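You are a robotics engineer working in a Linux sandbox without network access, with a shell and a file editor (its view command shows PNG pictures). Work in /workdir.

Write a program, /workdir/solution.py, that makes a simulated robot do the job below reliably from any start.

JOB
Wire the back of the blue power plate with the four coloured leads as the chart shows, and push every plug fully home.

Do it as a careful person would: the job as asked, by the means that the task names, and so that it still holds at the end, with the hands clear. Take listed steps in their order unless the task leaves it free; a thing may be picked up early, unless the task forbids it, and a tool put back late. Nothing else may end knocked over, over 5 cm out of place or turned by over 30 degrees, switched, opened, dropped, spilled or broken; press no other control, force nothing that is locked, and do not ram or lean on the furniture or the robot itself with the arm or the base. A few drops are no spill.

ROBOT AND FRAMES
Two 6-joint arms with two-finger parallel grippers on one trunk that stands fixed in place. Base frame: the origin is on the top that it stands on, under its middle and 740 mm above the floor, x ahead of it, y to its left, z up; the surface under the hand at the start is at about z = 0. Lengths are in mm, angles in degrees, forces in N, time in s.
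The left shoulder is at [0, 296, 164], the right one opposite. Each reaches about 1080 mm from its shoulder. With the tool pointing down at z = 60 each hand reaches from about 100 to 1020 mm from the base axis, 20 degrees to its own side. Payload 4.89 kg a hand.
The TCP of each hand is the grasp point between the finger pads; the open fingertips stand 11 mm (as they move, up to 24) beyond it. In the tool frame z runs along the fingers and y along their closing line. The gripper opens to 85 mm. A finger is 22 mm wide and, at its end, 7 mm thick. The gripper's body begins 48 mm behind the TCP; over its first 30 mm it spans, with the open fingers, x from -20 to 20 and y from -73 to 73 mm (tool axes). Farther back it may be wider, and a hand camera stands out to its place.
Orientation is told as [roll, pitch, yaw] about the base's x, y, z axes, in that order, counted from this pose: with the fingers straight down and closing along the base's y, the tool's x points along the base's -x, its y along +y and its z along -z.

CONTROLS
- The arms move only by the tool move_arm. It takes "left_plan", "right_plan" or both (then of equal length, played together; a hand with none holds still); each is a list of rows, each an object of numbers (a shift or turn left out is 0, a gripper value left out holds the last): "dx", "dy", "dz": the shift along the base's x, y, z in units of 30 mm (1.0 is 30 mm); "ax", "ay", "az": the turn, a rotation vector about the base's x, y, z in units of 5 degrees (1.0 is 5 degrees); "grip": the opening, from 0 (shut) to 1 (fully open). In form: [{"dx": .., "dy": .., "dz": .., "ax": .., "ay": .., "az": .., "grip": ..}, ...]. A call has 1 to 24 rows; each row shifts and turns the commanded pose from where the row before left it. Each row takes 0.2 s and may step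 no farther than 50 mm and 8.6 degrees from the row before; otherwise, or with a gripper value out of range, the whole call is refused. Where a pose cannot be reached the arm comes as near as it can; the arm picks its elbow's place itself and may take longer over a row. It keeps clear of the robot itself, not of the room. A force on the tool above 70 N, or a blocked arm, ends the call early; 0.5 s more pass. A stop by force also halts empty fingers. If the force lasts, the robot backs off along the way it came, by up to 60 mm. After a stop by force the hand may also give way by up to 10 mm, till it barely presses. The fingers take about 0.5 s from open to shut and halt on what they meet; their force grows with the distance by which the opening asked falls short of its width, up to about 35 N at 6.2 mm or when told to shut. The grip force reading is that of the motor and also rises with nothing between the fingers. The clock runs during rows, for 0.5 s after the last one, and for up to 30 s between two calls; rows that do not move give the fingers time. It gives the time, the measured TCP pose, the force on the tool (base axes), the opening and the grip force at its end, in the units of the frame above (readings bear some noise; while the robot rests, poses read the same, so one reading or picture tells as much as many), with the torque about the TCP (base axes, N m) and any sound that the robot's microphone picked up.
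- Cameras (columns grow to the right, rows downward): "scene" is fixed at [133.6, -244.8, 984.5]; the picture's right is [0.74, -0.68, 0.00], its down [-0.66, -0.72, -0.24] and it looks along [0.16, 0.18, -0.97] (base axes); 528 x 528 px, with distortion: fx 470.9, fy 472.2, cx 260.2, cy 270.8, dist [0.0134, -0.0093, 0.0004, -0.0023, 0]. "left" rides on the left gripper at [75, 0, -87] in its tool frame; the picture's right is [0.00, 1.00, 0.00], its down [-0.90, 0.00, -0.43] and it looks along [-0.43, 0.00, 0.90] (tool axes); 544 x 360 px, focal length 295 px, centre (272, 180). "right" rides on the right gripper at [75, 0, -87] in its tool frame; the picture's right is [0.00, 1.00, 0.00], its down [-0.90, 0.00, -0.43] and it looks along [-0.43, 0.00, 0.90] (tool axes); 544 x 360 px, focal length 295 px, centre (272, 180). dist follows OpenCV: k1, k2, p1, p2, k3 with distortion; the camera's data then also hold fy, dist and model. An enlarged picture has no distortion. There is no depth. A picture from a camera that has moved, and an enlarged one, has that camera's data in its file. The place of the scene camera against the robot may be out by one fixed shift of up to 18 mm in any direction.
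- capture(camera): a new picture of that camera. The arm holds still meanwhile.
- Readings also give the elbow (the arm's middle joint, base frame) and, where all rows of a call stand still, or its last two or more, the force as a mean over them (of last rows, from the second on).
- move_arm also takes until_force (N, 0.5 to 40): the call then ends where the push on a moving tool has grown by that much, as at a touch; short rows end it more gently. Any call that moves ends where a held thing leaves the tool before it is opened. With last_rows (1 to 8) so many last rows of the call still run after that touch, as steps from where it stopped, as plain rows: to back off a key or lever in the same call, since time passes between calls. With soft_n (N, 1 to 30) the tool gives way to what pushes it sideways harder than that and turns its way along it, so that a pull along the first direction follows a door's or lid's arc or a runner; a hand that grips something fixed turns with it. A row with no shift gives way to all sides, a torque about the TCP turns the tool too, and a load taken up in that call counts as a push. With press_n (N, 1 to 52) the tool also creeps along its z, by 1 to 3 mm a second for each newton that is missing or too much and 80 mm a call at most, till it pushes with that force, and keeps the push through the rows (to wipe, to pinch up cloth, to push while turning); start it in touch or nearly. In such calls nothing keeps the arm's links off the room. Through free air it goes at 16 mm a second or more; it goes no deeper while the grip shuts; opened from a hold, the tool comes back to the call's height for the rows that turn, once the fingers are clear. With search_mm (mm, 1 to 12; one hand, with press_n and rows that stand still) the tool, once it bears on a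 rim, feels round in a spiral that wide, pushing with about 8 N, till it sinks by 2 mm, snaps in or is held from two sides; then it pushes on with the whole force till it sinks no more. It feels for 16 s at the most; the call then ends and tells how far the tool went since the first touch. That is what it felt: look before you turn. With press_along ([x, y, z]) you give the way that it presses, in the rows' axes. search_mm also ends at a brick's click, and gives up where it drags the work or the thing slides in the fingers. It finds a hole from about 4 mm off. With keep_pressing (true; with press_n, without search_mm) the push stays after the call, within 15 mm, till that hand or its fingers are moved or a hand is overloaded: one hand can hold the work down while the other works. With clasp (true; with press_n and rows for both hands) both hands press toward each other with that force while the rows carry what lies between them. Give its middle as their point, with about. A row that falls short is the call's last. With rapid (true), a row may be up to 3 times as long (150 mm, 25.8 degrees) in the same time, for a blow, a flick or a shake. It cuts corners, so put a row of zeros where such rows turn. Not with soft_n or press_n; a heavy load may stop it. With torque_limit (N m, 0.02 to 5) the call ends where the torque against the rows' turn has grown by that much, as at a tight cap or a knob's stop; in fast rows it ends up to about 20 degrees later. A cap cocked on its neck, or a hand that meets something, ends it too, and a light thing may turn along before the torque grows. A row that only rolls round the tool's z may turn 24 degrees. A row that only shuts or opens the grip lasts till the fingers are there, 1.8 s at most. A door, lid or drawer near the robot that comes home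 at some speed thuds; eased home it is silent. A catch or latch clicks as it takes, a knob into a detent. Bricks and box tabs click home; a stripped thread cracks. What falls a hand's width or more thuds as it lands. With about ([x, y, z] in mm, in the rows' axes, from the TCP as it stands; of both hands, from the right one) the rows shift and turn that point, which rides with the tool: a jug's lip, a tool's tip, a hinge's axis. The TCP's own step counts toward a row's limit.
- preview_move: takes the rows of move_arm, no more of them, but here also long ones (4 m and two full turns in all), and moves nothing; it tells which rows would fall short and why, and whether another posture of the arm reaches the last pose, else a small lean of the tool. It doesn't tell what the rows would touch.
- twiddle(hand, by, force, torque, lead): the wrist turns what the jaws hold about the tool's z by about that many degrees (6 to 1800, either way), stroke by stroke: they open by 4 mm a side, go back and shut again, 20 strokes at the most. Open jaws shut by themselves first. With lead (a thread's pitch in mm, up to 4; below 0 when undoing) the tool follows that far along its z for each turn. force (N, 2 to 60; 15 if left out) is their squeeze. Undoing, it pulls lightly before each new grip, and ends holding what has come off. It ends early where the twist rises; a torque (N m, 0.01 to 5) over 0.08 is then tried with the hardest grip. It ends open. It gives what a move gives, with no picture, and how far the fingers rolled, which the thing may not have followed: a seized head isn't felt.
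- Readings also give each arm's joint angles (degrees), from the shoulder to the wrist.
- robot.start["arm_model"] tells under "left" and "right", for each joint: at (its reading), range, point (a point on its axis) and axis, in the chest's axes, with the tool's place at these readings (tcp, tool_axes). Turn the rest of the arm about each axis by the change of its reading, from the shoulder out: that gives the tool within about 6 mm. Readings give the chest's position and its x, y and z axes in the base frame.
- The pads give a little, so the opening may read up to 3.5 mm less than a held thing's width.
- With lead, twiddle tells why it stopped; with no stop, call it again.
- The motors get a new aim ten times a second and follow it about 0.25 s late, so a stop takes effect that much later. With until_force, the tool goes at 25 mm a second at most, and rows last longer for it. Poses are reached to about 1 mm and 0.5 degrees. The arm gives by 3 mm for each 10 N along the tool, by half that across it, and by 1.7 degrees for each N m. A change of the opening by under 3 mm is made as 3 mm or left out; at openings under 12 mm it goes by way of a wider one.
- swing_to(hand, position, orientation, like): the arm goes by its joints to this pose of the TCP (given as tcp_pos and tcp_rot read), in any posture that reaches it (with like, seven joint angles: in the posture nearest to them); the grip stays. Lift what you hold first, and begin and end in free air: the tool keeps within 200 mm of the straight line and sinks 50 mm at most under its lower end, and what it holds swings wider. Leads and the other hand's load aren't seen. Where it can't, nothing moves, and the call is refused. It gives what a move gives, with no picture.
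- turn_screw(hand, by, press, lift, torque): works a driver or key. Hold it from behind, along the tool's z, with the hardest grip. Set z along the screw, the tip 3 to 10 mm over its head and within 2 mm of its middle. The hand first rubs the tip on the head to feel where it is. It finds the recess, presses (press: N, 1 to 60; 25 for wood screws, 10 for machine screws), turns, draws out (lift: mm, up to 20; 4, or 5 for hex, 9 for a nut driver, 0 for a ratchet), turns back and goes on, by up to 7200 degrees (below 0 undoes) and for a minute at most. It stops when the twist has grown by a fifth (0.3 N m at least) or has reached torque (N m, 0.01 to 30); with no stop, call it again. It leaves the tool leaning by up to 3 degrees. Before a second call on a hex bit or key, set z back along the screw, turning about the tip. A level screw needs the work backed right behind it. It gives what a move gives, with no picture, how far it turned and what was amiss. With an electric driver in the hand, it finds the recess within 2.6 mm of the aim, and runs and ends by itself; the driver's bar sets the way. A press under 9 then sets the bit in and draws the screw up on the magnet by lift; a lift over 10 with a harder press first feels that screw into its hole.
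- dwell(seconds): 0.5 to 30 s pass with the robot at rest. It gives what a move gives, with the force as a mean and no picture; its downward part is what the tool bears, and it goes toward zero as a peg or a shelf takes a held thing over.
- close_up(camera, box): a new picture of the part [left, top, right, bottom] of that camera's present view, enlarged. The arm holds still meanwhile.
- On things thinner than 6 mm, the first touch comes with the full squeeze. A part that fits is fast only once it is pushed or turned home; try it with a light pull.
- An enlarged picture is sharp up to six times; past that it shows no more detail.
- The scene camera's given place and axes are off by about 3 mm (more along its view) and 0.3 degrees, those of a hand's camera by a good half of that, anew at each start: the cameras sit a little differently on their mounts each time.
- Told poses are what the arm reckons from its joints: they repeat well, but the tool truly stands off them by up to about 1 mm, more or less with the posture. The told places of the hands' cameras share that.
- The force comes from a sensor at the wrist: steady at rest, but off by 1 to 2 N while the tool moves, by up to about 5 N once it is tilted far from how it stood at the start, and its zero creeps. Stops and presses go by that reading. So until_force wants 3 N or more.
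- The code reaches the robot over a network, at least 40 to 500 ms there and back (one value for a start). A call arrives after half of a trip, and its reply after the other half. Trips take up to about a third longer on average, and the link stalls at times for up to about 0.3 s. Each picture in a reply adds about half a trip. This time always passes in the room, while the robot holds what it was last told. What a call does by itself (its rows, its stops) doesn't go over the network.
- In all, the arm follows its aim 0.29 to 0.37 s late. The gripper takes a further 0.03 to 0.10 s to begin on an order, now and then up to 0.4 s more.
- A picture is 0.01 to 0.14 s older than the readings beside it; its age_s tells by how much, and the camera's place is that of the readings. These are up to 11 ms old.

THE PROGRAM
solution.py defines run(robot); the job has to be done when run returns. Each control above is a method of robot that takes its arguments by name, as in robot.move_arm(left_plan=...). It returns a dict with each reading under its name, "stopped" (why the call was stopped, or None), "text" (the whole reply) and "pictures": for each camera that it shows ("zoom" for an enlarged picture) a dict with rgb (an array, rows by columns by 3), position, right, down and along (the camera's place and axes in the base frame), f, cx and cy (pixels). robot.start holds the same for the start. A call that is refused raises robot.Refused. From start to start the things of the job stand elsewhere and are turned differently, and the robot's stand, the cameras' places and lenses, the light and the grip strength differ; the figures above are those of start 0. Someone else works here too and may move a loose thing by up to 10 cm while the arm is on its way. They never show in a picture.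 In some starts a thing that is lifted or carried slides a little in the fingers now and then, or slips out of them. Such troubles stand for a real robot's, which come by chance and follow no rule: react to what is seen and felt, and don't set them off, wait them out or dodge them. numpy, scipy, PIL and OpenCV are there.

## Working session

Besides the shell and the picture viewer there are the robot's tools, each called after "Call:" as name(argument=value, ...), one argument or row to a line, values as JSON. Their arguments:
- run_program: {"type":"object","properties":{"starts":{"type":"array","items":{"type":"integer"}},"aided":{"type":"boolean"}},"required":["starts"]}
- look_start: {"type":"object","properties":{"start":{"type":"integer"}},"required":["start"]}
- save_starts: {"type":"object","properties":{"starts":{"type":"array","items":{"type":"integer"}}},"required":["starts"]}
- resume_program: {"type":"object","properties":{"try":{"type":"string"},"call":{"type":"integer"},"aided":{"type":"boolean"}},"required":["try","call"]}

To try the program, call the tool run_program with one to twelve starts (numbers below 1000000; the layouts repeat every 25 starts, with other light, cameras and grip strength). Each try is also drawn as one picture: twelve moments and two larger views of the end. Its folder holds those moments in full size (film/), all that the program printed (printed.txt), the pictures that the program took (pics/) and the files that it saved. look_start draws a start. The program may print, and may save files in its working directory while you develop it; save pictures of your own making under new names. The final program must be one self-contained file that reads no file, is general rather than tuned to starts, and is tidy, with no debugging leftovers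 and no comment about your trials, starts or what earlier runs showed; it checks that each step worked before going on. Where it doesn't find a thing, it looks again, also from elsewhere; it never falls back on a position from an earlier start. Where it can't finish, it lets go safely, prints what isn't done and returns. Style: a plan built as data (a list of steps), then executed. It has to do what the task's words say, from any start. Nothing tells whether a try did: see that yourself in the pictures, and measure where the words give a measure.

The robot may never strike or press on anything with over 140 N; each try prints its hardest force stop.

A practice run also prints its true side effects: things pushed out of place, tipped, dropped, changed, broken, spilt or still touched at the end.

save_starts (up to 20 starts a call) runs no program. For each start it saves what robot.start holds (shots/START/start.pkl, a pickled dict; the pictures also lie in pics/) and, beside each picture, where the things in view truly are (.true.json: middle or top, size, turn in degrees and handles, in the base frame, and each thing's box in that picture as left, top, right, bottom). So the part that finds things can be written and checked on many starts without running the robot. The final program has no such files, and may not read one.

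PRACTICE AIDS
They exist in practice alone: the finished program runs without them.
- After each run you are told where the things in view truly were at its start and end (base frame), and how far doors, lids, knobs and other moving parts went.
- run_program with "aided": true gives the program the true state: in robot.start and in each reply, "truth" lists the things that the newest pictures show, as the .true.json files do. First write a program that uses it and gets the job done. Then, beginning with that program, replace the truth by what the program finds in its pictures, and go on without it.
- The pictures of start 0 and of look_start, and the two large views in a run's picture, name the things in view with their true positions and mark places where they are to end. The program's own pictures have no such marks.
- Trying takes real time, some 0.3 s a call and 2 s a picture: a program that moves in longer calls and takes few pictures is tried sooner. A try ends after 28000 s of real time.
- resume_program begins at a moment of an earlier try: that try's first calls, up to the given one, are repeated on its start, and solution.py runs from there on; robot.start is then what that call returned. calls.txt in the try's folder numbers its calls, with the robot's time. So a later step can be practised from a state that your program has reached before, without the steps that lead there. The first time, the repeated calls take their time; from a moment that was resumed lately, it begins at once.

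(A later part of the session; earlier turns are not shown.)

```bash
cd /workdir/dev; cat m90_job.py; for d in ../runs/041_*; do echo $d $(tail -1 $d/calls.txt | cut -c1-60) $(stat -c '%w %y' $d | cut -c12-19,48-55); done
```

```text
# ---------------------------------------------------------------- the job

Step = namedtuple("Step", "title action arguments tries vital", defaults=((), 2, False))
PATIENCE = 6000.0           # after so many seconds, a step that does not work ends the job


class Job(Planner):
    """The steps that change the bench. A step raises Setback if it did not work."""

    def __init__(self, robot):
        super().__init__(robot)
        self.confirmed = {}         # terminals found to be right since a lead was last handled: the pops heard till then

    def find_pinch(self, colour):
        """Look closely at a lead and choose where to take hold of it. Failing a plug, any of its cord will do.

        Returns the plug, the pinch and what is to follow: a delivery, a meeting, or None if the lead is only to be moved.
        """
        plugs = self.loose_plugs(colour)
        choice = self.choose_grip(plugs) or self.choose_pinch(plugs)
        if choice is not None:
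            return choice
        for place in itertools.islice(self.handy_places(colour), 3):
            views = self.rig.look_around(self.hands, place, 240, 160)
            if len(views) > 1:
                self.note_cords(views, place, 80)
                for pinch in sorted(self.pinches_of(colour, self.stretches_near(colour, place)), key=lambda pinch: pinch.price):
                    if self.plan_laying(pinch.hand, pinch.tcp, colour, self.leash(colour, pinch.tcp, None)):
                        return None, pinch, None
        raise Setback("the fingers cannot get at the lead")

    def take(self, pinch, plug):
        """Close the fingers on a cord, after a last look at its plug from close by."""
        _, hand, tcp, opening = pinch
        self.attempts.append(pinch)
        self.confirmed.clear()
        self.mind_plugs(but=plug and plug.position)
        if not (self.rig.travel(hand, tcp @ pose(-STANDOFF * UP), opening) and hand.can_reach([tcp])):
            raise Setback("the hand cannot get to the lead")
        if plug is not None:
            view = hand.picture(plug.position, 75)
            seen = track_plug([view], plug.colour, plug.frame, (0.5, 150.0))
            shift, ray = seen.position - plug.position, unit(plug.position - view.camera[:3, 3])
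            trace_plug("before grip", seen, [view], self.plate, plug.frame)  #D
            if seen.score < 0.5 * plug.score or np.linalg.norm(shift) > 4:
                raise Setback("the plug is not where it was")
            tcp = shifted(tcp, (shift - ray * shift[2] / ray[2]) * 0.7)
        hand.follow([tcp @ pose(-14 * UP)], 0.4)
        hand.creep(tcp, 7)
        hand.grip(0)
        note("pinched", hand.tcp[:3, 3] - tcp[:3, 3], hand.opening)  #D
        if not hand.holding:
            self.let_go(hand)
            raise Setback("the fingers did not close on the cord")

    def carry(self, hand, colour, path):
        """Move what a hand holds of a lead along a path. If the lead is caught, the hand goes back."""
        start = hand.aim
        if not self.rig.make_room(hand):
            raise Setback("the other hand is in the way")
        spots, self.cords[colour], self.spots[colour] = self.spots[colour], NO_POINTS, []
        self.mind_plugs()
        arrived = hand.follow(path, 0.7, until_force=9)
        if not hand.holding:
            raise Setback("the lead slipped out of the fingers")
        if not arrived:
            steps = [start] + subdivide([start] + path, 15, 5)
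            here = np.argmin([distance(apply(step, 100 * BALL), apply(hand.aim, 100 * BALL)) for step in steps])
            hand.follow([raised(step, 45) for step in steps[here::-1]], 0.7, until_force=20)
            self.spots[colour] = spots
            self.caught.add(colour)
            if self.anchor(colour) is None:
                self.work_free(hand, colour)
            raise Setback("the lead is caught")

    def work_free(self, hand, colour):
        """Tug gently from side to side at a loose lead that is caught at the plate, till it follows both ways."""
        u, v, _ = apply(inverse(self.plate), hand.aim[:3, 3])
        side = np.copysign(1, v)
        snag, followed = apply(self.plate, (np.clip(u, -80, 80), 52 * side, 20)), 0
        for slant in TUG_SLANTS:
            goal = self.plan_tug(hand, colour, snag, turn(slant * UP) @ self.plate[:3, 1] * side)
            if goal is not None and hand.holding and followed < 2:
                followed = followed + 1 if hand.follow([raised(hand.aim, 120), goal], 0.7, until_force=11) else 0
                note("tug", slant, followed, apply(inverse(self.plate), hand.aim[:3, 3]).round(), apply(inverse(self.plate), goal[:3, 3]).round())  #D
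                slack = shifted(hand.aim, 25 * unit(snag - hand.aim[:3, 3]))
                if not followed and self.room.passable(hand, [hand.aim, slack], PLUG_WIDTH):
                    hand.follow([slack], 0.5)

    def way_back(self, hand):
        """The pose to which a hand can draw back along its fingers."""
        ways = [hand.aim @ pose(-back * UP) for back in (2 * STANDOFF, STANDOFF, 25)]
        return next((way for way in ways if self.room.passable(hand, [ways[-1], way], RELEASE_OPENING, 0)), ways[-1])

    def let_go(self, hand, opening=RELEASE_OPENING):
        hand.grip(max(opening, hand.opening + 5))
        hand.follow([self.way_back(hand)], 0.4)

    def leave_plug(self, hand, terminal):
        """Let go of a seated plug. If its cord hangs on a finger, dip till it is slack and leave sideways, first along the cord."""
        low, back = shifted(hand.aim, 22 * UP), self.way_back(hand)
        along = bearing(self.plate[:3, :3] @ (TERMINALS[OTHER_END[terminal]] - TERMINALS[terminal]))
        sidesteps = ([shifted(low, aside), shifted(back, aside), back]
                     for aside in (length * heading(along + angle) for length in (70, 40) for angle in (0, 80, -80, 180)))
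        for path in itertools.chain([[back]], (path for path in sidesteps if self.room.passable(hand, [low] + path, RELEASE_OPENING))):
            hand.grip(RELEASE_OPENING)
            if hand.follow(path, 0.4, until_force=4.5) and hand.grip(0) < 0.5:
                return
            note("HOOKED", hand.name, hand.opening)  #D
            hand.grip(RELEASE_OPENING)
            hand.follow([low], 0.4)
        raise Setback("a cord hangs on the fingers")

    def lay_down(self, hand, colour, leash):
        """Put whatever a hand holds of a lead on the bench, or as low as it gets, and let go."""
        self.rig.make_room(hand)
        with self.room.standing(hand.partner, hand.partner.aim, hand.partner.opening):
            path = hand.holding and (self.plan_laying(hand, hand.aim, colour, leash)
                                     or carry_path(self.room, hand, hand.aim, upright(hand.aim), PLUG_WIDTH))
            if path:
                with contextlib.suppress(Setback):
                    self.carry(hand, colour, path)
            lower = [shifted(hand.aim, -drop * UP) for drop in range(0, 200, 5)]
            clear = list(itertools.takewhile(lambda tcp: self.room.strain(hand, shifted(tcp, -12 * UP), RELEASE_OPENING) < np.inf, lower))
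            if hand.holding and len(clear) > 2:
                hand.follow(clear[-1:], 0.5, until_force=5)
            self.laid.append(hand.aim[:3, 3])
            note("laid", hand.name, apply(inverse(self.plate), hand.aim[:3, 3]).round(), hand.opening)  #D
            self.let_go(hand, next((wide for wide in (44, 34) if self.room.strain(hand, hand.aim, wide) < np.inf), RELEASE_OPENING))

    def see_held(self, giver, colour, expected):
        """The pose of the plug that a giver holds out."""
        point = expected[:3, 3]

        def blocked(ray):
            return 7 * ramp(gap_to_hand(giver.aim, CORD_WIDTH, point + np.outer(np.arange(-160, 160, 4), ray)), 9, -4)

        views = [self.rig.picture(giver, point, 80)] if apply(inverse(giver.aim), point)[0] > 0 else []
        if views and held_by_pin(inverse(giver.aim) @ expected) and abs(giver.opening - CORD_WIDTH) < 0.5:
            plug = track_plug(views, colour, expected, (0.5, 100.0))
            trace_plug("by pin", plug, views, self.plate, expected, expected)  #D
            if plug.score > 0.6 and distance(plug.position, point) < 3 and np.linalg.norm(turn_between(expected, plug.frame)) < 10:
                return expected
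        views = self.rig.look_around([giver.partner], point, 230, 110, views, blocked)
        if len(views) < 2:
            raise Setback("the plug that is held out cannot be viewed")
        plug = track_plug(views, colour, expected)
        if plug.score < 0.72:
            plug = max(filter(None, [plug, fit_plug(views, colour, point, views)]), key=lambda fit: fit.score)
        trace_plug("held", plug, views, self.plate, expected, expected)  #D
        if plug.score < 0.5:
            raise Setback("the plug that is held out is not in sight")
        return plug.frame

    def receive(self, taker, colour, frame, spin, missed):
        """Close a taker's fingers on the plug that its partner holds out. Returns the delivery, or None.

        missed collects the slants at which a grip has failed; these are tried last.
        """
        giver, room = taker.partner, self.room
        for grip in sorted(fitting_grips(inverse(giver.tcp) @ frame), key=lambda grip: slant_of(grip) in missed):
            tcp = frame @ grip.tool
            far = tcp @ pose(-2 * STANDOFF * UP)
            if room.strain(taker, tcp, GRIP_OPENING, 0) == np.inf or not room.passable(taker, [tcp, far], GRIP_OPENING, 0):
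                continue
            with room.standing(giver, room.rests[giver], OPEN):
                delivery = self.plan_delivery(taker, tcp, grip, colour, spin)
            with room.standing(taker, tcp, PLUG_WIDTH):
                drawn_back = self.way_back(giver)
                way_out = delivery and next(room.routes(giver, drawn_back, room.rests[giver], OPEN), None)
            if way_out and self.rig.travel(taker, far, GRIP_OPENING) and taker.can_reach([tcp]):
                arrived = taker.follow([tcp @ pose(-25 * UP)], 0.5) and taker.creep(tcp, 6)
                if arrived and abs(taker.grip(0) - PLUG_WIDTH) < 1.3:
                    note("received", round(bearing(grip.tool[:, 2])), taker.opening)  #D
                    self.rig.trails[giver].append([drawn_back] + way_out)
                    return delivery
                note("MISSED", arrived, taker.opening)  #D
                self.let_go(taker)
                missed.add(slant_of(grip))
                break
        return None

    def hand_over(self, giver, colour, meeting):
        """Pass the plug by which a giver has pinched the cord to its partner. Returns the delivery."""
        missed = set()
        for _ in range(3):
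            self.carry(giver, colour, meeting.path)
            with self.room.standing(giver, giver.aim, CORD_WIDTH):
                frame = self.see_held(giver, colour, meeting.frame)
                spin = meeting.spin + wrap(spin_in_hand(giver.aim, frame) - spin_in_hand(giver.aim, meeting.frame))
                delivery = self.receive(giver.partner, colour, frame, spin, missed)
            if delivery:
                with self.room.standing(giver.partner, giver.partner.aim, PLUG_WIDTH):
                    self.let_go(giver)
                return delivery
            meeting = self.plan_meeting(giver, giver.aim, inverse(giver.aim) @ frame, colour, spin)
            if meeting is None:
                break
        raise Setback("the plug cannot be handed over")

    def true_grip(self, hand, grip, colour):
        """The grip as a picture of the held plug shows it."""
        expected = hand.tcp @ inverse(grip.tool)
        view = hand.picture(expected[:3, 3], 60)
        plug = track_plug([view], colour, expected, (0.5, 5000.0))
        trace_plug("in hand", plug, [view], self.plate, expected, hand.tcp)  #D
        return grip._replace(tool=inverse(plug.frame) @ hand.tcp) if plug.score > 0.45 else grip

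    def cord_in_way(self, hand, grip, seat):
        """The cord under the plug that a hand holds just over its seat: (colour, shift from the hole); or None."""
        hole = apply(seat, (BODY[0] - 3, 0, 0))

        def blocked(ray):
            return 9 * ramp(gap_to_hand(hand.aim, PLUG_WIDTH, hole - np.outer(np.arange(30, 200, 4), ray)), 12, -2)

        views = [self.rig.picture(hand, hole, 60)]
        with self.room.standing(hand, hand.aim, PLUG_WIDTH):
            views = self.rig.look_around([hand.partner], hole, 260, 60, views, blocked)
        if not self.rig.make_room(hand):
            raise Setback("the other hand is in the way")
        score, colour, shift = cord_under(views, seat, hand.tcp @ inverse(grip.tool))
        trace_under(views, seat, hand.tcp @ inverse(grip.tool), (score, colour, shift))  #D
        return (colour, shift * (1, 1, 0)) if score > 0.2 else None

    def sweep(self, hand, cord, sense):
        """With the pin of a held plug, brush a cord at this shift from the hole outward (sense 1) or across the hole (-1)."""
        here = hand.aim
        for length, slant in sorted(itertools.product((50, 35, 25, 16), range(-60, 61, 20)), key=lambda way: abs(way[1]) / 3 - way[0]):
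            way = sense * heading(bearing(cord) + slant)
            start = cord - 8 * way
            path = [shifted(here, step) for step in (12 * UP, start + 12 * UP, start, start + length * way, 0 * UP)]
            if self.room.passable(hand, path, PLUG_WIDTH):
                note("sweep", length, slant, sense)  #D
                if not hand.follow([step for step in path for _ in range(2)], 0.15, until_force=7):
                    hand.follow([shifted(hand.aim, 12 * UP), shifted(here, 12 * UP)], 0.3)
                return

    def unwind(self, hand, grip, terminal, seat, cord):
        """Lift a held plug off its own cord, turn its boot to that side and come in again. Returns the seat for that turn."""
        sense = np.copysign(1, np.cross(seat[:3, 1], cord)[2])
        for angle in (90, 60, 30, -45, 0):
            turned = turned_about(seat, seat[:3, 3], turn(sense * angle * UP))
            end, out = shifted(turned @ grip.tool, HOVER * UP), 35 * turned[:3, 1]
            path = [shifted(hand.aim, 55 * UP), shifted(end, out + 40 * UP), shifted(end, out), end]
            aimed_well = angle == 0 or crowding(terminal, bearing((inverse(self.plate) @ turned)[:, 1]), self.seated) < 2.5
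            if (aimed_well and self.room.passable(hand, [hand.aim] + path, PLUG_WIDTH)
                    and self.room.strain(hand, turned @ grip.tool, RELEASE_OPENING) < np.inf):
                note("unwind", sense * angle)  #D
                if not hand.follow(path, 0.5, until_force=9):
                    raise Setback("the lead is caught")
                return turned
        return seat

    def line_up(self, hand, grip, colour, terminal, seat):
        """Bring a held plug's pin just over its terminal, with no cord under the plug. Returns the seat and the tool's pose there."""
        for remedy in REMEDIES + [None]:
            seen = self.true_grip(hand, grip, colour)
            if self.room.strain(hand, shifted(seat @ seen.tool, 4 * UP), PLUG_WIDTH) == np.inf:
                seen = grip
            tcp = seat @ seen.tool
            if hand.aim[2, 3] > tcp[2, 3] + SKIM + 6:
                hand.follow([shifted(tcp, HOVER * UP)], 0.4)
            hand.creep(shifted(tcp, SKIM * UP), 5)
            obstacle = self.cord_in_way(hand, seen, seat)
            if obstacle is None or remedy is None:
                break
            if remedy == "unwind" and obstacle[0] == colour:
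                seat = self.unwind(hand, seen, terminal, seat, obstacle[1])
            else:
                self.sweep(hand, obstacle[1], -1 if remedy == "sweep across" else 1)
        return seat, tcp

    def insert(self, hand, grip, colour, terminal, seat):
        """Feel a held plug into a terminal and push till it holds there. Returns the plug's pose."""
        for reach in (5, 9):
            seat, tcp = self.line_up(hand, grip, colour, terminal, seat)
            felt = hand.press(20, search_mm=reach)
            if "sank" in felt and "snap" not in felt:
                hand.press(28)
            proud = hand.tcp[2, 3] - tcp[2, 3]
            note("inserted", hand.tcp[:3, 3] - tcp[:3, 3], "snap" in felt, "sank" in felt or None)  #D
            if "snap" in felt or ("sank" in felt and -7 < proud < 7.5):
                return seat
            hand.follow([shifted(hand.aim, (HOVER - proud) * UP)], 0.3)
            hand.aim = hand.tcp
        raise Setback("the plug does not go in")

    def push_on(self, terminal):
        """Push on the back of a plug with shut fingers. Returns the hand, and how proud the plug stood at the touch and under the push."""
        seat = self.seated[terminal]
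        top, cords = seat[:3, 3] + (BODY[0] + finger_reach(0)) * UP, self.cords_of(WIRING, self.seated.values())

        def surcharge(hand, tcp):
            price = self.room.strain(hand, shifted(tcp, 2.5 * UP), 0)
            if price == np.inf or next(self.room.exits(hand, shifted(tcp, 30 * UP), 0), None) is None:
                return np.inf
            return price + abs(hand.arm.joints(tcp)[5] - hand.joints[5]) / 100

        poses = [(price, pose(top, turn(yaw * UP) @ TOOL_DOWN) @ pose(shift)) for yaw in range(0, 360, 30) for price, shift in PUSH_SHIFTS]
        options = [(price + 2 * cord_price(tcp, 0, cords) + 3 * self.rig.resting(hand), hand, tcp) for price, tcp in poses for hand in self.hands]
        for _, hand, tcp in itertools.islice(by_price(options, surcharge, 0.5), 8):
            if self.rig.travel(hand, shifted(tcp, 30 * UP), 0):
                touched = pushed = -np.inf
                if not hand.creep(shifted(tcp, -4 * UP), 5):
                    touched = hand.tcp[2, 3] - tcp[2, 3]
                    hand.press(46)
                    pushed = hand.tcp[2, 3] - tcp[2, 3]
                hand.send([{"dz": 1}] * 2 + [{"dz": 0}])
                hand.aim = hand.tcp
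                note("pressed", terminal, touched, pushed)  #D
                return hand, touched, pushed
        raise Setback("no hand can get to the terminal")

    def press_home(self, terminal):
        """Push a plug home. Returns whether it felt firm and as low as the others."""
        self.mind_plugs()
        hand, touched, pushed = self.push_on(terminal)
        if pushed < -3:
            self.inspect_plate()
            self.seated.pop(terminal, None)
            raise Setback("the plug is not in its terminal")
        hand.levels.append(pushed)
        return touched - pushed < 0.75 and pushed < min(0.4, np.percentile(hand.levels, 25)) + 0.6

    def unplug(self, terminal):
        """Draw a plug just out of its terminal, swivelled a little if need be. Returns the delivery that puts it back."""
        frame, cords = self.seated[terminal], self.cords_of(WIRING, self.seated.values())
        self.mind_plugs(but=frame[:3, 3])

        def surcharge(hand, grip, seat):
            tcp = seat @ grip.tool
            return (max(self.room.strain(hand, place, RELEASE_OPENING) for place in (shifted(tcp, -2 * UP), tcp @ pose(-STANDOFF * UP)))
                    + cord_price(tcp, RELEASE_OPENING, cords))

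        options = [(grip.price + abs(swivel) / 8, hand, grip, frame @ pose(axes=turn([swivel, 0, 0])))
                   for hand, grip, swivel in itertools.product(self.hands, GRIPS, (0, -12, 12, -22, 22))]
        for _, hand, grip, seat in itertools.islice(by_price(options, surcharge), 6):
            tcp = seat @ grip.tool
            if self.rig.travel(hand, tcp @ pose(-STANDOFF * UP), RELEASE_OPENING):
                if hand.creep(shifted(tcp, 2 * UP), 8) and abs(hand.grip(0) - PLUG_WIDTH) < 1.3:
                    self.confirmed.clear()
                    for height in (SKIM, HOVER):
                        hand.follow([shifted(tcp, height * UP)], 0.03)
                        if hand.load < 9:
                            del self.seated[terminal]
                            return Delivery(hand, grip, terminal, seat, [])
                    hand.press(10)
                self.leave_plug(hand, terminal)
        raise Setback("a plug that is not home cannot be drawn out")

    def straighten(self, colour, delivery):
        """Lift a plug from over its seat till the cord is just taut, which takes out a kink. Returns the delivery from there."""
        (hand, grip, _, seat, _), anchor = delivery, self.anchor(colour)
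        if anchor is not None:
            slack, taut = (pose(anchor[:3, 3] + (lead_length(colour) + extra) * unit(2 * UP - seat[:3, 1]), seat[:3, :3]) @ grip.tool
                           for extra in (-35, 25))
            way = [shifted(hand.aim, 50 * UP), slack]
            way_back = self.plan_delivery(hand, slack, grip, colour, self.spin_at_rest(colour, seat))
            if way_back and self.room.passable(hand, [hand.aim, *way, taut], PLUG_WIDTH):
                if hand.follow(way, 0.7, until_force=5):
                    hand.follow([taut], 0.025, until_force=3.5)
                    note("straightened", distance((hand.aim @ inverse(grip.tool))[:3, 3], anchor[:3, 3]) - lead_length(colour))  #D
                    hand.follow([slack], 0.5)
                    return way_back
                note("straightening stopped")  #D
                return delivery._replace(path=[way[0], shifted(seat @ grip.tool, HOVER * UP)])
        return delivery

    def seat_plug(self, colour, delivery):
        """Bring the plug that a hand holds into its terminal, let go and push it home."""
        hand, grip, terminal, seat, path = delivery
        try:
            if path:
                self.carry(hand, colour, path)
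            self.seated[terminal] = self.insert(hand, grip, colour, terminal, seat)
        except Setback:
            self.lay_down(hand, colour, np.inf if self.anchor(colour) is None else lead_length(colour) - 55)
            raise
        self.leave_plug(hand, terminal)
        self.press_home(terminal)

    def plug_in(self, colour):
        """Take up a loose plug of a lead and put it home in its terminal."""
        plug, pinch, sequel = self.find_pinch(colour)
        trace_choice((plug, pinch, sequel), self.plate)  #D
        self.take(pinch, plug)
        try:
            if sequel is None:
                raise Setback("the lead could only be laid in a handier place")
            if isinstance(sequel, Delivery) and abs(pinch.hand.opening - PLUG_WIDTH) > 1.3:
                raise Setback("the plug does not sit squarely in the fingers")
            delivery = self.hand_over(pinch.hand, colour, sequel) if isinstance(sequel, Meeting) else sequel
        except Setback:
            self.lay_down(pinch.hand, colour, self.leash(colour, pinch.tcp, plug))
            raise
        note("deliver", delivery.terminal, round(bearing((inverse(self.plate) @ delivery.seat)[:, 1])))  #D
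        self.attempts, self.laid = [], []
        self.seat_plug(colour, delivery)

    def connect(self, colour, count):
        """See to it that this many plugs of a lead are in their terminals."""
        for _ in range(len(self.free_terminals(colour)) + count - 2):
            self.survey()
            self.inspect_plate()
            other = self.lead_in_way(colour)
            self.plug_in(other or colour)
            if other:
                raise Setback(f"the {other} lead lay on the terminal")

    def confirm(self, colour, terminal):
        """Make sure by feel, or else by sight, that a plug is home. One that stands proud is drawn out and put in again."""
        if terminal not in self.seated:
            self.connect(colour, 2)
        pops = sum(hand.pops for hand in self.hands)
        if not (self.confirmed.get(terminal) == pops or self.press_home(terminal) or self.looks_home(colour, terminal)):
            self.seat_plug(colour, self.straighten(colour, self.unplug(terminal)))
            raise Setback("the plug stood proud")
        self.confirmed[terminal] = pops

    def finish(self):
        self.mind_plugs()
        if not all([self.rig.make_room(hand) for hand in self.hands]):
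            raise Setback("a hand is not clear")

    def plan(self):
        """The steps of the job. The wiring comes round again for any plug that was missed or has come out."""
        prepare = ([Step("raise the arms", self.rig.clear_start), Step("find the plate", self.locate_plate, vital=True)]
                   + [Step(f"calibrate the {hand.name} hand", self.calibrate_hand, (hand,), 3, True) for hand in self.hands]
                   + [Step("map the bench", self.map_bench, vital=True)])
        wire = []
        for colour, terminals in WIRING.items():
            wire += [Step(f"connect plug {count} of the {colour} lead", self.connect, (colour, count), 5) for count in (1, 2)]
            wire += [Step(f"push home the plug of {name}", self.confirm, (colour, name), 3) for name in terminals]
        check = [Step("look the plate over", self.inspect_plate)]
        return prepare + wire + 3 * (check + wire)


def attempt(step):
    """Try a step as often as it allows. Returns why it did not work, or None."""
    for _ in range(step.tries):
        trace_step(step)  #D
        try:
            return step.action(*step.arguments)
        except Setback as setback:
            note("SETBACK", setback)  #D
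            print(f"Setback in the step '{step.title}': {setback}.")
            reason = setback
    return reason


def run(robot):
    job, outcomes = Job(robot), {}
    _state["job"] = job  #D
    for step in job.plan():
        if skip_step(job, step): continue  #D
        outcomes[step.title] = attempt(step)
        if outcomes[step.title] and (step.vital or job.rig.readings["clock"] > PATIENCE):
            outcomes["the remaining steps"] = "they were given up"
            break
    outcomes["draw the hands clear"] = attempt(Step("draw the hands clear", job.finish))
    undone = [f"Not done: {title} ({reason})." for title, reason in outcomes.items() if reason]
    print("\n".join(undone) or "All steps are done.")
../runs/041_start350 941 1695.6 s move_arm 01:20:1602:01:07
../runs/041_start351 1060 2120.5 s move_arm 01:20:1602:10:31
../runs/041_start352 01:19:5304:57:30
../runs/041_start353 1693 3100.4 s move_arm 01:19:5202:43:10
../runs/041_start354 1149 1981.7 s move_arm 01:19:5402:08:33
../runs/041_start355 1265 2253.7 s move_arm 01:20:1602:20:58
../runs/041_start356 1508 2735.6 s move_arm 01:20:0302:32:36
../runs/041_start360 1461 2499.3 s move_arm 01:20:0402:40:54
../runs/041_start366 1058 2279.1 s move_arm 01:20:0502:14:08
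../runs/041_start367 1029 1725.0 s move_arm 01:19:5302:09:53
../runs/041_start373 1486 2776.7 s move_arm 01:20:1602:30:30
../runs/041_start374 1074 2021.8 s move_arm 01:20:0402:12:38tail: cannot open '../runs/041_start352/calls.txt' for reading: No such file or directory
```

```bash
cd /workdir/dev; head -12 ../runs/041_start352/printed.txt; python3 lg.py 041_start352 -q | head -24 | cut -c1-900; grep -n "c73[0-9]\|c740" ../runs/041_start352/log.txt | head -50 | cut -c1-300
```

```text
Setback in the step 'connect plug 1 of the yellow lead': the lead could only be laid in a handier place.
Setback in the step 'connect plug 1 of the black lead': the lead is caught.
Setback in the step 'connect plug 2 of the black lead': the lead is caught.
Setback in the step 'connect plug 1 of the red lead': the lead is caught.
Setback in the step 'connect plug 1 of the red lead': the bench cannot be viewed.
Setback in the step 'connect plug 1 of the red lead': the bench cannot be viewed.
Setback in the step 'connect plug 1 of the red lead': the bench cannot be viewed.
Setback in the step 'connect plug 1 of the red lead': the bench cannot be viewed.
Setback in the step 'connect plug 2 of the red lead': the bench cannot be viewed.
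Setback in the step 'connect plug 2 of the red lead': the bench cannot be viewed.
Setback in the step 'connect plug 2 of the red lead': the bench cannot be viewed.
Setback in the step 'connect plug 2 of the red lead': the bench cannot be viewed.
041_start352 c51 YELLOW1: ex24:0.81(181,-95,6) ex27:0.83(138,-95,6) P(-20,-170) {R p5.6 [182 -95] cord-8 t17 o36 LAY} o28.0(dz1) P(-20,-170) !c105 laid right [-60. -170. 40.] 28.0 
c107 YELLOW1: ex40:0.80(40,-147,6) ex43:0.76(-70,-165,9)~ {L p0.0 [-71 -165] PIN22 t0 m3.0 [-250 -55] s0} o4.0 P(-20,-170) s0 switchOUT-75 ins(-1,-1,1)S !c194 HOOKED right 18.9 pr-0.1 
c295 BLACK1: ex79:0.73(269,-97,5) ex82:0.68(150,-161,5) {R p3.4 [269 -98] PIN22 t15 o14 m3.3 [-150 55] s0} o4.0 P(-40,-215) s0 inletN-105 <c362 rce': 9 12.0  21 : changed> !c364 tug 70 1 [-277. 124. 270.] [-277. 124. 270.] !c365 tug -70 2 [74. 108. 303.] [74. 108. 303.] P(-20,-140) !c368 laid left [-120. -140. 40.] 12.0 !c370 the lead is caught 
c370 BLACK1: ex96:0.78(-107,-130,5) ex99:0.65(41,-180,6) {L p0.4 [-107 -130] PIN22 t4 m2.6 [-200 55] s0} o4.0 P(-40,-215) s0o12.5 inletN-105 ins(-1,1,2)S !c459 HOOKED right 18.9 pr-0.1 
c469 BLACK2: ex117:0.61(-50,-246,9)~ ex120:0.67(-50,-246,8)~ {L p4.8 [-51 -247] PIN-19 t51 m7.4 [-0 -110] s0} o4.0 <c525 rce': 9 4.0  24 : changed> <c528 rce': 9 4.0  19 : changed> !c530 laid left [-53. -238. 45.] 4.0 !c532 the lead is caught 
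c632 RED1: ex153:0.75(-290,-54,6) ex156:0.75(-258,-41,5) {R p5.1 [-259 -41] cord25 t7 m2.1 [-200 55] s-15} o1.9 held160:0.67[21,17,-11,79,-97,-15] held163:0.69[9,1,15,-36,55,16] P(-140,130) PV NRl P(-140,130) PV NRl held166:0.65[12,11,-14,41,-58,-19] P(-120,130) s-15 inletL75 <c734 rce': 9 12.0  16 : changed> !c736 tug 70 1 [-265. 119. 134.] [-265. 119. 134.] !c737 tug -70 2 [142. 133. 156.] [142. 133. 156.] P(20,100) !c738 laid left [180. 115. 40.] 12.0 !c740 the lead is caught 
c740 RED1: NRl !c740 the bench cannot be viewed 
c740 RED1: NRl !c740 the bench cannot be viewed 
c740 RED1: NRl !c740 the bench cannot be viewed 
c740 RED1: NRl !c740 the bench cannot be viewed 
c740 RED2: NRl !c740 the bench cannot be viewed 
c740 RED2: NRl !c740 the bench cannot be viewed 
c740 RED2: NRl !c740 the bench cannot be viewed 
c740 RED2: NRl !c740 the bench cannot be viewed 
c740 RED2: NRl !c740 the bench cannot be viewed  NRl !c740 the bench cannot be viewed  NRl !c740 the bench cannot be viewed  NRl !c740 the bench cannot be viewed  NRl !c740 the bench cannot be viewed  NRl !c740 the bench cannot be viewed  NRl !c740 the bench cannot be viewed 
c740 GREEN1: NRl !c740 the bench cannot be viewed 
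c740 GREEN1: NRl !c740 the bench cannot be viewed 
c740 GREEN1: NRl !c740 the bench cannot be viewed 
c740 GREEN1: NRl !c740 the bench cannot be viewed 
c740 GREEN1: NRl !c740 the bench cannot be viewed 
c740 GREEN2: NRl !c740 the bench cannot be viewed 
c740 GREEN2: NRl !c740 the bench cannot be viewed 
c740 GREEN2: NRl !c740 the bench cannot be viewed 
c740 GREEN2: NRl !c740 the bench cannot be viewed 
681:1549.5 c730 w2176    mv r 1  [449.7, -3.0, 331.6] [-36.4, 57.9, -74.5] F [-1.2, 1.0, -0.7] [-0.08, -0.03, 0.1] o 18.9
682:1551.9 c731 w2179    mv r 7  [524.7, -52.1, 374.8] [-36.4, 57.9, -74.5] F [-0.4, 0.2, -1.3] [0.01, 0.09, 0.06] o 18.9
683:1551.9 c731 w2179 deliver inlet L 75
684:1556.8 c733 w2185    mv r 17  [165.5, -968.3, 423.0] [0.1, 0.1, -43.5] F [-0.6, 0.9, -0.5] [-0.14, -0.05, -0.02] o 84.8
685:1561.8 c734 w2194    mv l 24 {'until_force': 9} [476.1, -24.7, 338.9] [-2.9, -7.3, -29.0] F [0.6, -0.7, 3.3] [0.15, 0.12, 0.04] o 12.0 stopped in row 16 (left hand): the force on the tool changed by as much as was asked; the commanded pose now lies on the row's line, as far along as the tool got
686:1566.8 c735 w2203    mv l 20 {'until_force': 20} [429.6, 55.1, 345.1] [-15.6, -65.1, -69.0] F [6.7, 2.3, 7.9] [0.83, 0.4, -0.89] o 12.0
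687:1577.0 c736 w2221    mv l 14 {'until_force': 11} [472.3, 90.5, 134.4] [0.1, 0.1, -79.6] F [0.0, -1.1, 1.1] [0.15, 0.0, 0.04] o 12.0
688:1577.0 c736 w2221 tug 70 1 [-265.  119.  134.] [-265.  119.  134.]
689:1594.7 c737 w2258    mv l 15 {'until_force': 11} [518.1, -313.6, 155.8] [0.0, 0.1, -79.6] F [-0.2, -1.4, 1.4] [0.21, -0.02, 0.05] o 12.0
690:1594.7 c737 w2258 tug -70 2 [142. 133. 156.] [142. 133. 156.]
691:1594.7 c737 w2260 park [ 20. 100.   6.]
692:1621.2 c738 w2317    mv l 23 {'until_force': 9} [503.1, -352.9, 41.0] [0.0, 0.1, -79.6] F [-0.9, 0.3, 5.0] [0.09, -0.01, 0.04] o 12.0
693:1621.2 c738 w2317 laid left [180. 115.  40.] 12.0
694:1622.7 c739 w2320    mv l 1  [503.1, -352.9, 39.2] [0.0, 0.1, -79.6] F [-1.1, -0.4, 1.7] [0.04, -0.17, 0.03] o 44.0
695:1624.5 c740 w2322    mv l 4  [503.3, -353.4, 89.3] [0.0, 0.1, -79.6] F [-0.6, -0.6, 0.4] [0.08, -0.08, 0.04] o 44.0
696:1624.5 c740 w2322 SETBACK the lead is caught
697:1624.5 c740 w2322 STEP connect plug 1 of the red lead
698:1624.5 c740 w2324 NO ROUTE left [ 502.84 -353.88   89.81] [613.35 499.25 424.38]
699:1624.5 c740 w2325 NO ROUTE left [ 502.84 -353.88   89.81] [613.35 499.25 424.38]
700:1624.5 c740 w2326 NO ROUTE left [ 502.84 -353.88   89.81] [613.35 499.25 424.38]
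701:1624.5 c740 w2327 NO ROUTE left [ 502.84 -353.88   89.81] [ 455.94 -390.58  309.34]
702:1624.5 c740 w2328 NO ROUTE left [ 502.84 -353.88   89.81] [ 451.85 -330.75  300.12]
703:1624.5 c740 w2330 NO ROUTE left [ 502.84 -353.88   89.81] [613.35 499.25 424.38]
704:1624.5 c740 w2330 NO ROUTE left [ 502.84 -353.88   89.81] [613.35 499.25 424.38]
705:1624.5 c740 w2331 NO ROUTE left [ 502.84 -353.88   89.81] [613.35 499.25 424.38]
706:1624.5 c740 w2332 NO ROUTE left [ 502.84 -353.88   89.81] [613.35 499.25 424.38]
707:1624.5 c740 w2333 NO ROUTE left [ 502.84 -353.88   89.81] [613.35 499.25 424.38]
708:1624.5 c740 w2334 NO ROUTE left [ 502.84 -353.88   89.81] [613.35 499.25 424.38]
709:1624.5 c740 w2335 NO ROUTE left [ 502.84 -353.88   89.81] [613.35 499.25 424.38]
710:1624.5 c740 w2336 NO ROUTE left [ 502.84 -353.88   89.81] [613.35 499.25 424.38]
711:1624.5 c740 w2337 NO ROUTE left [ 502.84 -353.88   89.81] [613.35 499.25 424.38]
712:1624.5 c740 w2338 NO ROUTE left [ 502.84 -353.88   89.81] [613.35 499.25 424.38]
713:1624.5 c740 w2339 NO ROUTE left [ 502.84 -353.88   89.81] [613.35 499.25 424.38]
714:1624.5 c740 w2340 NO ROUTE left [ 502.84 -353.88   89.81] [613.35 499.25 424.38]
715:1624.5 c740 w2340 NO ROUTE left [ 502.84 -353.88   89.81] [ 481.97 -375.71  309.34]
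716:1624.5 c740 w2342 NO ROUTE left [ 502.84 -353.88   89.81] [613.35 499.25 424.38]
717:1624.5 c740 w2344 NO ROUTE left [ 502.84 -353.88   89.81] [613.35 499.25 424.38]
718:1624.5 c740 w2346 NO ROUTE left [ 502.84 -353.88   89.81] [613.35 499.25 424.38]
719:1624.5 c740 w2347 NO ROUTE left [ 502.84 -353.88   89.81] [613.35 499.25 424.38]
720:1624.5 c740 w2348 NO ROUTE left [ 502.84 -353.88   89.81] [613.35 499.25 424.38]
721:1624.5 c740 w2350 NO ROUTE left [ 502.84 -353.88   89.81] [613.35 499.25 424.38]
722:1624.5 c740 w2351 NO ROUTE left [ 502.84 -353.88   89.81] [613.35 499.25 424.38]
723:1624.5 c740 w2353 NO ROUTE left [ 502.84 -353.88   89.81] [613.35 499.25 424.38]
724:1624.5 c740 w2355 NO ROUTE left [ 502.84 -353.88   89.81] [613.35 499.25 424.38]
725:1624.5 c740 w2355 NO ROUTE left [ 502.84 -353.88   89.81] [ 342.35 -344.35  300.2 ]
726:1624.5 c740 w2357 NO ROUTE left [ 502.84 -353.88   89.81] [ 338.2  -329.45  296.49]
727:1624.5 c740 w2358 NO ROUTE left [ 502.84 -353.88   89.81] [613.35 499.25 424.38]
728:1624.5 c740 w2359 NO ROUTE left [ 502.84 -353.88   89.81] [613.35 499.25 424.38]
729:1624.5 c740 w2361 NO ROUTE left [ 502.84 -353.88   89.81] [613.35 499.25 424.38]
730:1624.5 c740 w2362 NO ROUTE left [ 502.84 -353.88   89.81] [613.35 499.25 424.38]
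```

```bash
cd /workdir/dev; cat m80_rig.py; cat load.py; ls ../runs/041_start352/*.pkl | head -40
```

```text
# ---------------------------------------------------------------- travelling and looking

class Rig:
    """The robot as a whole: one hand travels and looks while the other rests or holds still."""

    def __init__(self, robot):
        self.robot, self.readings = robot, dict(robot.start)
        self.hands = [Hand(robot, name, self.readings) for name in HANDS]
        self.hands[0].partner, self.hands[1].partner = self.hands[::-1]
        self.room = Room(self.hands)
        self.trails = {hand: [] for hand in self.hands}     # for each hand, known ways back toward its rest, the next one last

    def clear_start(self):
        for hand in self.hands:
            high = raised(hand.aim, 420)
            hand.follow([high, high] + joint_path(hand.arm, high, self.room.rests[hand]), 1.5)

    def resting(self, hand):
        return distance(hand.aim, self.room.rests[hand]) < 8

    def drive(self, hand, target, opening, tries=3):
        path = next(filter(hand.can_reach, itertools.islice(self.room.routes(hand, hand.aim, target, opening), tries)), None)
        if path is None: note("NO ROUTE", hand.name, hand.aim[:3, 3], target[:3, 3])  #D
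        if path is None:
            return False
        self.trails[hand].append(path[::-1] + [hand.aim])
        return hand.follow(with_pauses(hand.aim, path), 2.0, opening)

    def retrace(self, hand):
        """Take a hand along its known way back, if that is still clear."""
        path = self.trails[hand].pop() if self.trails[hand] else []
        if path and distance(path[0], hand.aim) < 8 and self.room.passable(hand, path, OPEN, grace=3) and hand.can_reach(path[1:]):
            note("RETRACE", hand.name)  #D
            hand.follow(with_pauses(hand.aim, path[1:]), 2.0, OPEN)

    def make_room(self, hand):
        """Send a hand's partner to rest, unless it is meant to stand where it is. Returns whether that worked."""
        place = self.room.stances[hand.partner].tcp
        with self.room.standing(hand, hand.aim, hand.opening):
            for _ in range(3):
                if distance(hand.partner.aim, place) < 8 or self.drive(hand.partner, place, OPEN, 30):
                    return True
                self.retrace(hand.partner)
        return False

    def travel(self, hand, target, opening=OPEN):
        """Bring an empty hand to a pose. Returns whether it got there."""
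        return self.make_room(hand) and self.drive(hand, target, opening)

    def viewpoints(self, hands, point, span, cost):
        """Clear poses that aim a camera at a point, the handiest first. cost(ray, yaw) rates each outlook."""
        def surcharge(hand, tcp):
            price = self.room.strain(hand, tcp, OPEN) / 3
            return price if price < np.inf and self.room.in_sight(hand, hand.arm.joints(tcp), (tcp @ hand.mount)[:3, 3], point) else np.inf

        options = []
        rays = [turn(tilt * heading(a)) @ -UP for tilt, step in ((0, 360), (14, 60), (28, 30), (42, 30), (55, 20))
                for a in range(0, 360, step)]
        for ray, yaw in itertools.product(rays, range(-180, 180, 30)):
            price = cost(ray, yaw)
            for hand, stretch in itertools.product(hands if price < 12 else (), (1, 1.35, 1.8)):
                tcp = pose(point - span * stretch * ray, axes_from(ray, heading(yaw + 90))) @ inverse(hand.mount)
                joints = hand.arm.joints(tcp)
                if joints is not None and tcp[2, 3] > 125:
                    options.append((price + 4 * (stretch - 1) + distance(joints, hand.joints) / 200 + 1.5 * self.resting(hand), hand, tcp))
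        return by_price(options, surcharge)

    def look(self, hands, point, span, cost, width=None):
        """A picture of a point from about this far away, by whichever of these hands is best placed; or None."""
        for _, hand, tcp in itertools.islice(self.viewpoints(hands, point, span, cost), 8):
            if self.travel(hand, tcp):
                return self.picture(hand, None if width is None else point, width)
        return None

    def picture(self, hand, point=None, width=None):
        """A view from where a hand stands, with the robot's own parts marked as hiding what is behind them."""
        view = hand.picture(point, width)
        for *middle, radius in self.room.body(hand, hand.joints):
            view.hide(middle + 1.25 * radius * BALL)
        for low, high in hand_boxes(round(hand.partner.opening)):
            view.hide(apply(hand.partner.tcp, box_corners(low, high)))
        return view

    def look_around(self, hands, point, span, width, views=(), blocked=lambda ray: 0):
        """Bring these pictures of a point up to three, from above and from different sides."""
        views, blocked = list(views), functools.cache(blocked)

        def cost(ray, _):
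            rays = [unit(point - view.camera[:3, 3]) for view in views]
            price = abs(angle_between(ray, -UP) - (28 if rays else 0)) / 10 + blocked(tuple(ray))
            price += sum(max(0, 26 - angle_between(ray, other)) / 2 for other in rays)
            return price + (25 * max(0, 0.18 - abs(np.linalg.det([ray, *rays]))) if len(rays) == 2 else 0)

        for _ in range(3 - len(views)):
            views += filter(None, [self.look(hands, point, span, cost, width)])
        return views


def with_pauses(start, path):
    """The path with a halt at each sharp corner, so that the arm does not cut it."""
    result = []
    for before, here, after in zip([start] + path, path, path[1:] + path[-1:]):
        inward, outward = here[:3, 3] - before[:3, 3], after[:3, 3] - here[:3, 3]
        sharp = here is not after and np.linalg.norm(inward) > 5 and angle_between(inward, outward) > 40
        result += [here] * (1 + sharp)
    return result
import glob,pickle,time,sys,json
for _f in sorted(glob.glob('/workdir/dev/m[0-9]*_*.py')): exec(compile(open(_f).read(),_f,'exec'))
from tools import sheet,pic
np.set_printoptions(precision=2,suppress=True,linewidth=200)
def note(*a): print(*[round(float(x), 2) if isinstance(x, (float, np.floating)) else x for x in a])
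def trace_move(*a): pass
def trace_view(*a): pass
def trace_plug(*a): pass
def dump(*a): pass
def trace_under(*a): pass
def rundir(r): return glob.glob('/workdir/runs/'+r)[0]
def getview(r,k):
    d=pickle.load(open(rundir(r)+'/v%03d.pkl'%k,'rb'))
    v=View(cv2.imdecode(d['png'],1),d['camera'],d['focal'],d['centre'],d['cast'],cv2.imdecode(d['hidden'],0)); v.d=d; v.id=k
    return v
def shown(v):
    im=v.rgb.copy(); im[v.hidden>0]=im[v.hidden>0]*0.7+np.array([0,0,70]); return im
def tcp_of(st,h): return pose(st[h+'_tcp_pos'],Rotation.from_euler('xyz',st[h+'_tcp_rot'],degrees=True).as_matrix()@TOOL_DOWN)
def oldview(f,cast=None):
    p,o=pic(f); st=o['st']; h=min(HANDS,key=lambda h:distance(st[h+'_tcp_pos'],p['position']))
    if cast is None: cast=np.median(chroma_of(p['rgb'][:220]).reshape(-1,2),0)-WOOD_CHROMA
    v=View(p['rgb'],camera_of(p),p['f'],(p['cx']-.5,p['cy']-.5),cast)
    for (low, high), side in itertools.product(finger_boxes(st[h+'_opening']), (-1, 1)):
        v.paint(v.hidden, apply(tcp_of(st,h), box_corners(low - 0.7, high + 0.7) * [1, side, 1]))
    v.hand=h; v.o=o
    return v
def draw(view,plug,near=None,size=200,r=24):
    P=Patch(view,plug.colour if plug else 'red',plug.position if plug else near); im=P.view.rgb.copy()
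    im[P.view.hidden>0]=im[P.view.hidden>0]*0.7+np.array([0,0,70])
    if plug:
        pts,n,names,off,cl=P.edges(plug.frame,0.4)
        for q,c in zip(P.view.project(pts),cl): cv2.circle(im,tuple(np.round(q).astype(int)),1,(0,255,255) if c>0.5 else (255,0,255),-1)
    k=int((36-r)*5); im=im[k:len(im)-k,k:len(im)-k]
    return cv2.resize(im,(size,size),interpolation=cv2.INTER_AREA)
_t=open('/workdir/dev/dev_trace.py').read()
for _n,_e in (('def trace_choice','def _snapshot'),('def restore','def skip_step')): exec(_t[_t.index(_n):_t.index(_e)])
def getjob(r,c):
    d=pickle.load(open(rundir(r)+'/state%s.pkl'%c,'rb'))
    class R: start={**pickle.load(open('/workdir/shots/0/start.pkl','rb')),**d['readings'],'arm_model':d['model']}
    J=Job(R); restore(J,d); return J
import re
def job_at(r,c):
    """job with the hands where they stood after call c"""
    ks=[int(re.findall(r'state(\d+)',f)[0]) for f in glob.glob(rundir(r)+'/state*.pkl')]; J=getjob(r,max(k for k in ks if k<=c))
    for l in open(rundir(r)+'/log.txt'):
        m=re.match(r' *[\d.]+ c(\d+) w\d+ +mv (\w) \d+ (?:\{.*?\})? (\[.*?\]) (\[.*?\]) F.* o ([\d.]+)',l)
        if m and int(m[1])<=c:
            h=J.hands[m[2]=='r']; h.readings[h.name+'_tcp_pos']=eval(m[3]); h.readings[h.name+'_tcp_rot']=eval(m[4]); h.readings[h.name+'_opening']=float(m[5]); h.aim=h.tcp
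            j=h.arm.joints(h.aim)
            if j is not None: h.readings[h.name+'_joint angles']=np.insert(j,2,0)
    J.mind_plugs(); return J
../runs/041_start352/bench.pkl
../runs/041_start352/plugs.pkl
../runs/041_start352/state0.pkl
../runs/041_start352/state107.pkl
../runs/041_start352/state19.pkl
../runs/041_start352/state2.pkl
../runs/041_start352/state204.pkl
../runs/041_start352/state285.pkl
../runs/041_start352/state290.pkl
../runs/041_start352/state295.pkl
../runs/041_start352/state33.pkl
../runs/041_start352/state370.pkl
../runs/041_start352/state469.pkl
../runs/041_start352/state5.pkl
../runs/041_start352/state51.pkl
../runs/041_start352/state532.pkl
../runs/041_start352/state622.pkl
../runs/041_start352/state627.pkl
../runs/041_start352/state632.pkl
../runs/041_start352/state740.pkl
../runs/041_start352/unders.pkl
../runs/041_start352/v000.pkl
../runs/041_start352/v001.pkl
../runs/041_start352/v002.pkl
../runs/041_start352/v003.pkl
../runs/041_start352/v004.pkl
../runs/041_start352/v005.pkl
../runs/041_start352/v006.pkl
../runs/041_start352/v007.pkl
../runs/041_start352/v008.pkl
../runs/041_start352/v009.pkl
../runs/041_start352/v010.pkl
../runs/041_start352/v011.pkl
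../runs/041_start352/v012.pkl
../runs/041_start352/v013.pkl
../runs/041_start352/v014.pkl
../runs/041_start352/v015.pkl
../runs/041_start352/v016.pkl
../runs/041_start352/v017.pkl
../runs/041_start352/v018.pkl
```

```bash
cd /workdir/dev; cat m2_arm.py
```

```text
# ---------------------------------------------------------------- arm kinematics

class Arm:
    """One arm in its elbow-up posture, measured from the robot's own arm model."""

    def __init__(self, model, chest):
        point, axis = np.array(model["point"]) + chest, np.array(model["axis"])
        self.base = point[0]
        self.side = float(np.sign(axis[0][2]))
        across = axis[1] * self.side
        self.upper = np.linalg.norm(np.cross(point[3] - point[1], across))
        self.fore = np.linalg.norm(np.cross(point[4] - point[3], across))
        self.offset = float((point[5] - point[0]) @ across)
        self.wrist = abs(float((point[6] - point[5]) @ axis[5]))
        self.tool = abs(float((np.array(model["tcp"]) + chest - point[5]) @ axis[6]))
        self.limits = np.delete(np.array(model["range"]), 2, axis=0)

    def joints(self, tcp):
        """The six joint angles for a tool pose, or None where it is out of reach."""
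        x, z = tcp[:3, 0], tcp[:3, 2]
        centre = tcp[:3, 3] - self.tool * z - self.base
        radius = np.hypot(centre[0], centre[1])
        if radius < self.offset + 25:
            return None
        swing = np.arctan2(centre[1], centre[0]) - self.side * np.arcsin(self.offset / radius)
        out = np.array([np.cos(swing), np.sin(swing), 0.0])
        left = np.array([-out[1], out[0], 0.0])
        lean = float(z @ left)
        if abs(lean) > 0.97:
            return None
        link = (out * -z[2] + UP * (z @ out)) / np.sqrt(1 - lean ** 2)
        reach, rise = (centre - self.wrist * link) @ out, (centre - self.wrist * link)[2]
        bend = (reach ** 2 + rise ** 2 - self.upper ** 2 - self.fore ** 2) / (2 * self.upper * self.fore)
        if abs(bend) > 1:
            return None
        elbow = np.arccos(bend)
        shoulder = np.arctan2(reach, rise) - np.arctan2(self.fore * np.sin(elbow), self.upper + self.fore * bend)
        pitch = shoulder + elbow + np.arctan2(link[2], link @ out)
        roll = np.arctan2(x @ np.cross(z, link), -x @ link)
        return np.degrees([self.side * swing, shoulder, elbow, pitch,
                           np.pi / 2 - self.side * np.arcsin(lean), -self.side * roll])

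    def yaw(self, tcp):
        """How far the tool is turned about the vertical at this pose, whole turns included."""
        joints = self.joints(tcp)
        return 0.0 if joints is None else nearest_turn(bearing(-upright(tcp)[:, 0]), joints[0] - joints[5])

    def links(self, joints):
        """The tool pose and the corners of the arm's chain for these joint angles."""
        swing, shoulder, elbow, pitch, lean, roll = np.radians(joints)
        out = np.array([np.cos(self.side * swing), np.sin(self.side * swing), 0.0])
        left = np.array([-out[1], out[0], 0.0])
        inward = self.side * left
        upper = self.upper * (np.sin(shoulder) * out + np.cos(shoulder) * UP)
        fore = self.fore * (np.sin(shoulder + elbow) * out + np.cos(shoulder + elbow) * UP)
        slope = pitch - shoulder - elbow
        link = np.cos(slope) * out + np.sin(slope) * UP
        z = np.sin(lean) * (np.sin(slope) * out - np.cos(slope) * UP) + np.cos(lean) * inward
        x = -np.cos(roll) * link - self.side * np.sin(roll) * np.cross(z, link)
        wrist = self.base + upper + fore
        centre = wrist + self.offset * inward + self.wrist * link
        corners = np.array([self.base, self.base + self.offset * inward, self.base + upper + self.offset * inward,
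                            self.base + upper, wrist, wrist + self.offset * inward, centre])
        return pose(centre + self.tool * z, np.column_stack([x, np.cross(z, x), z])), corners
```

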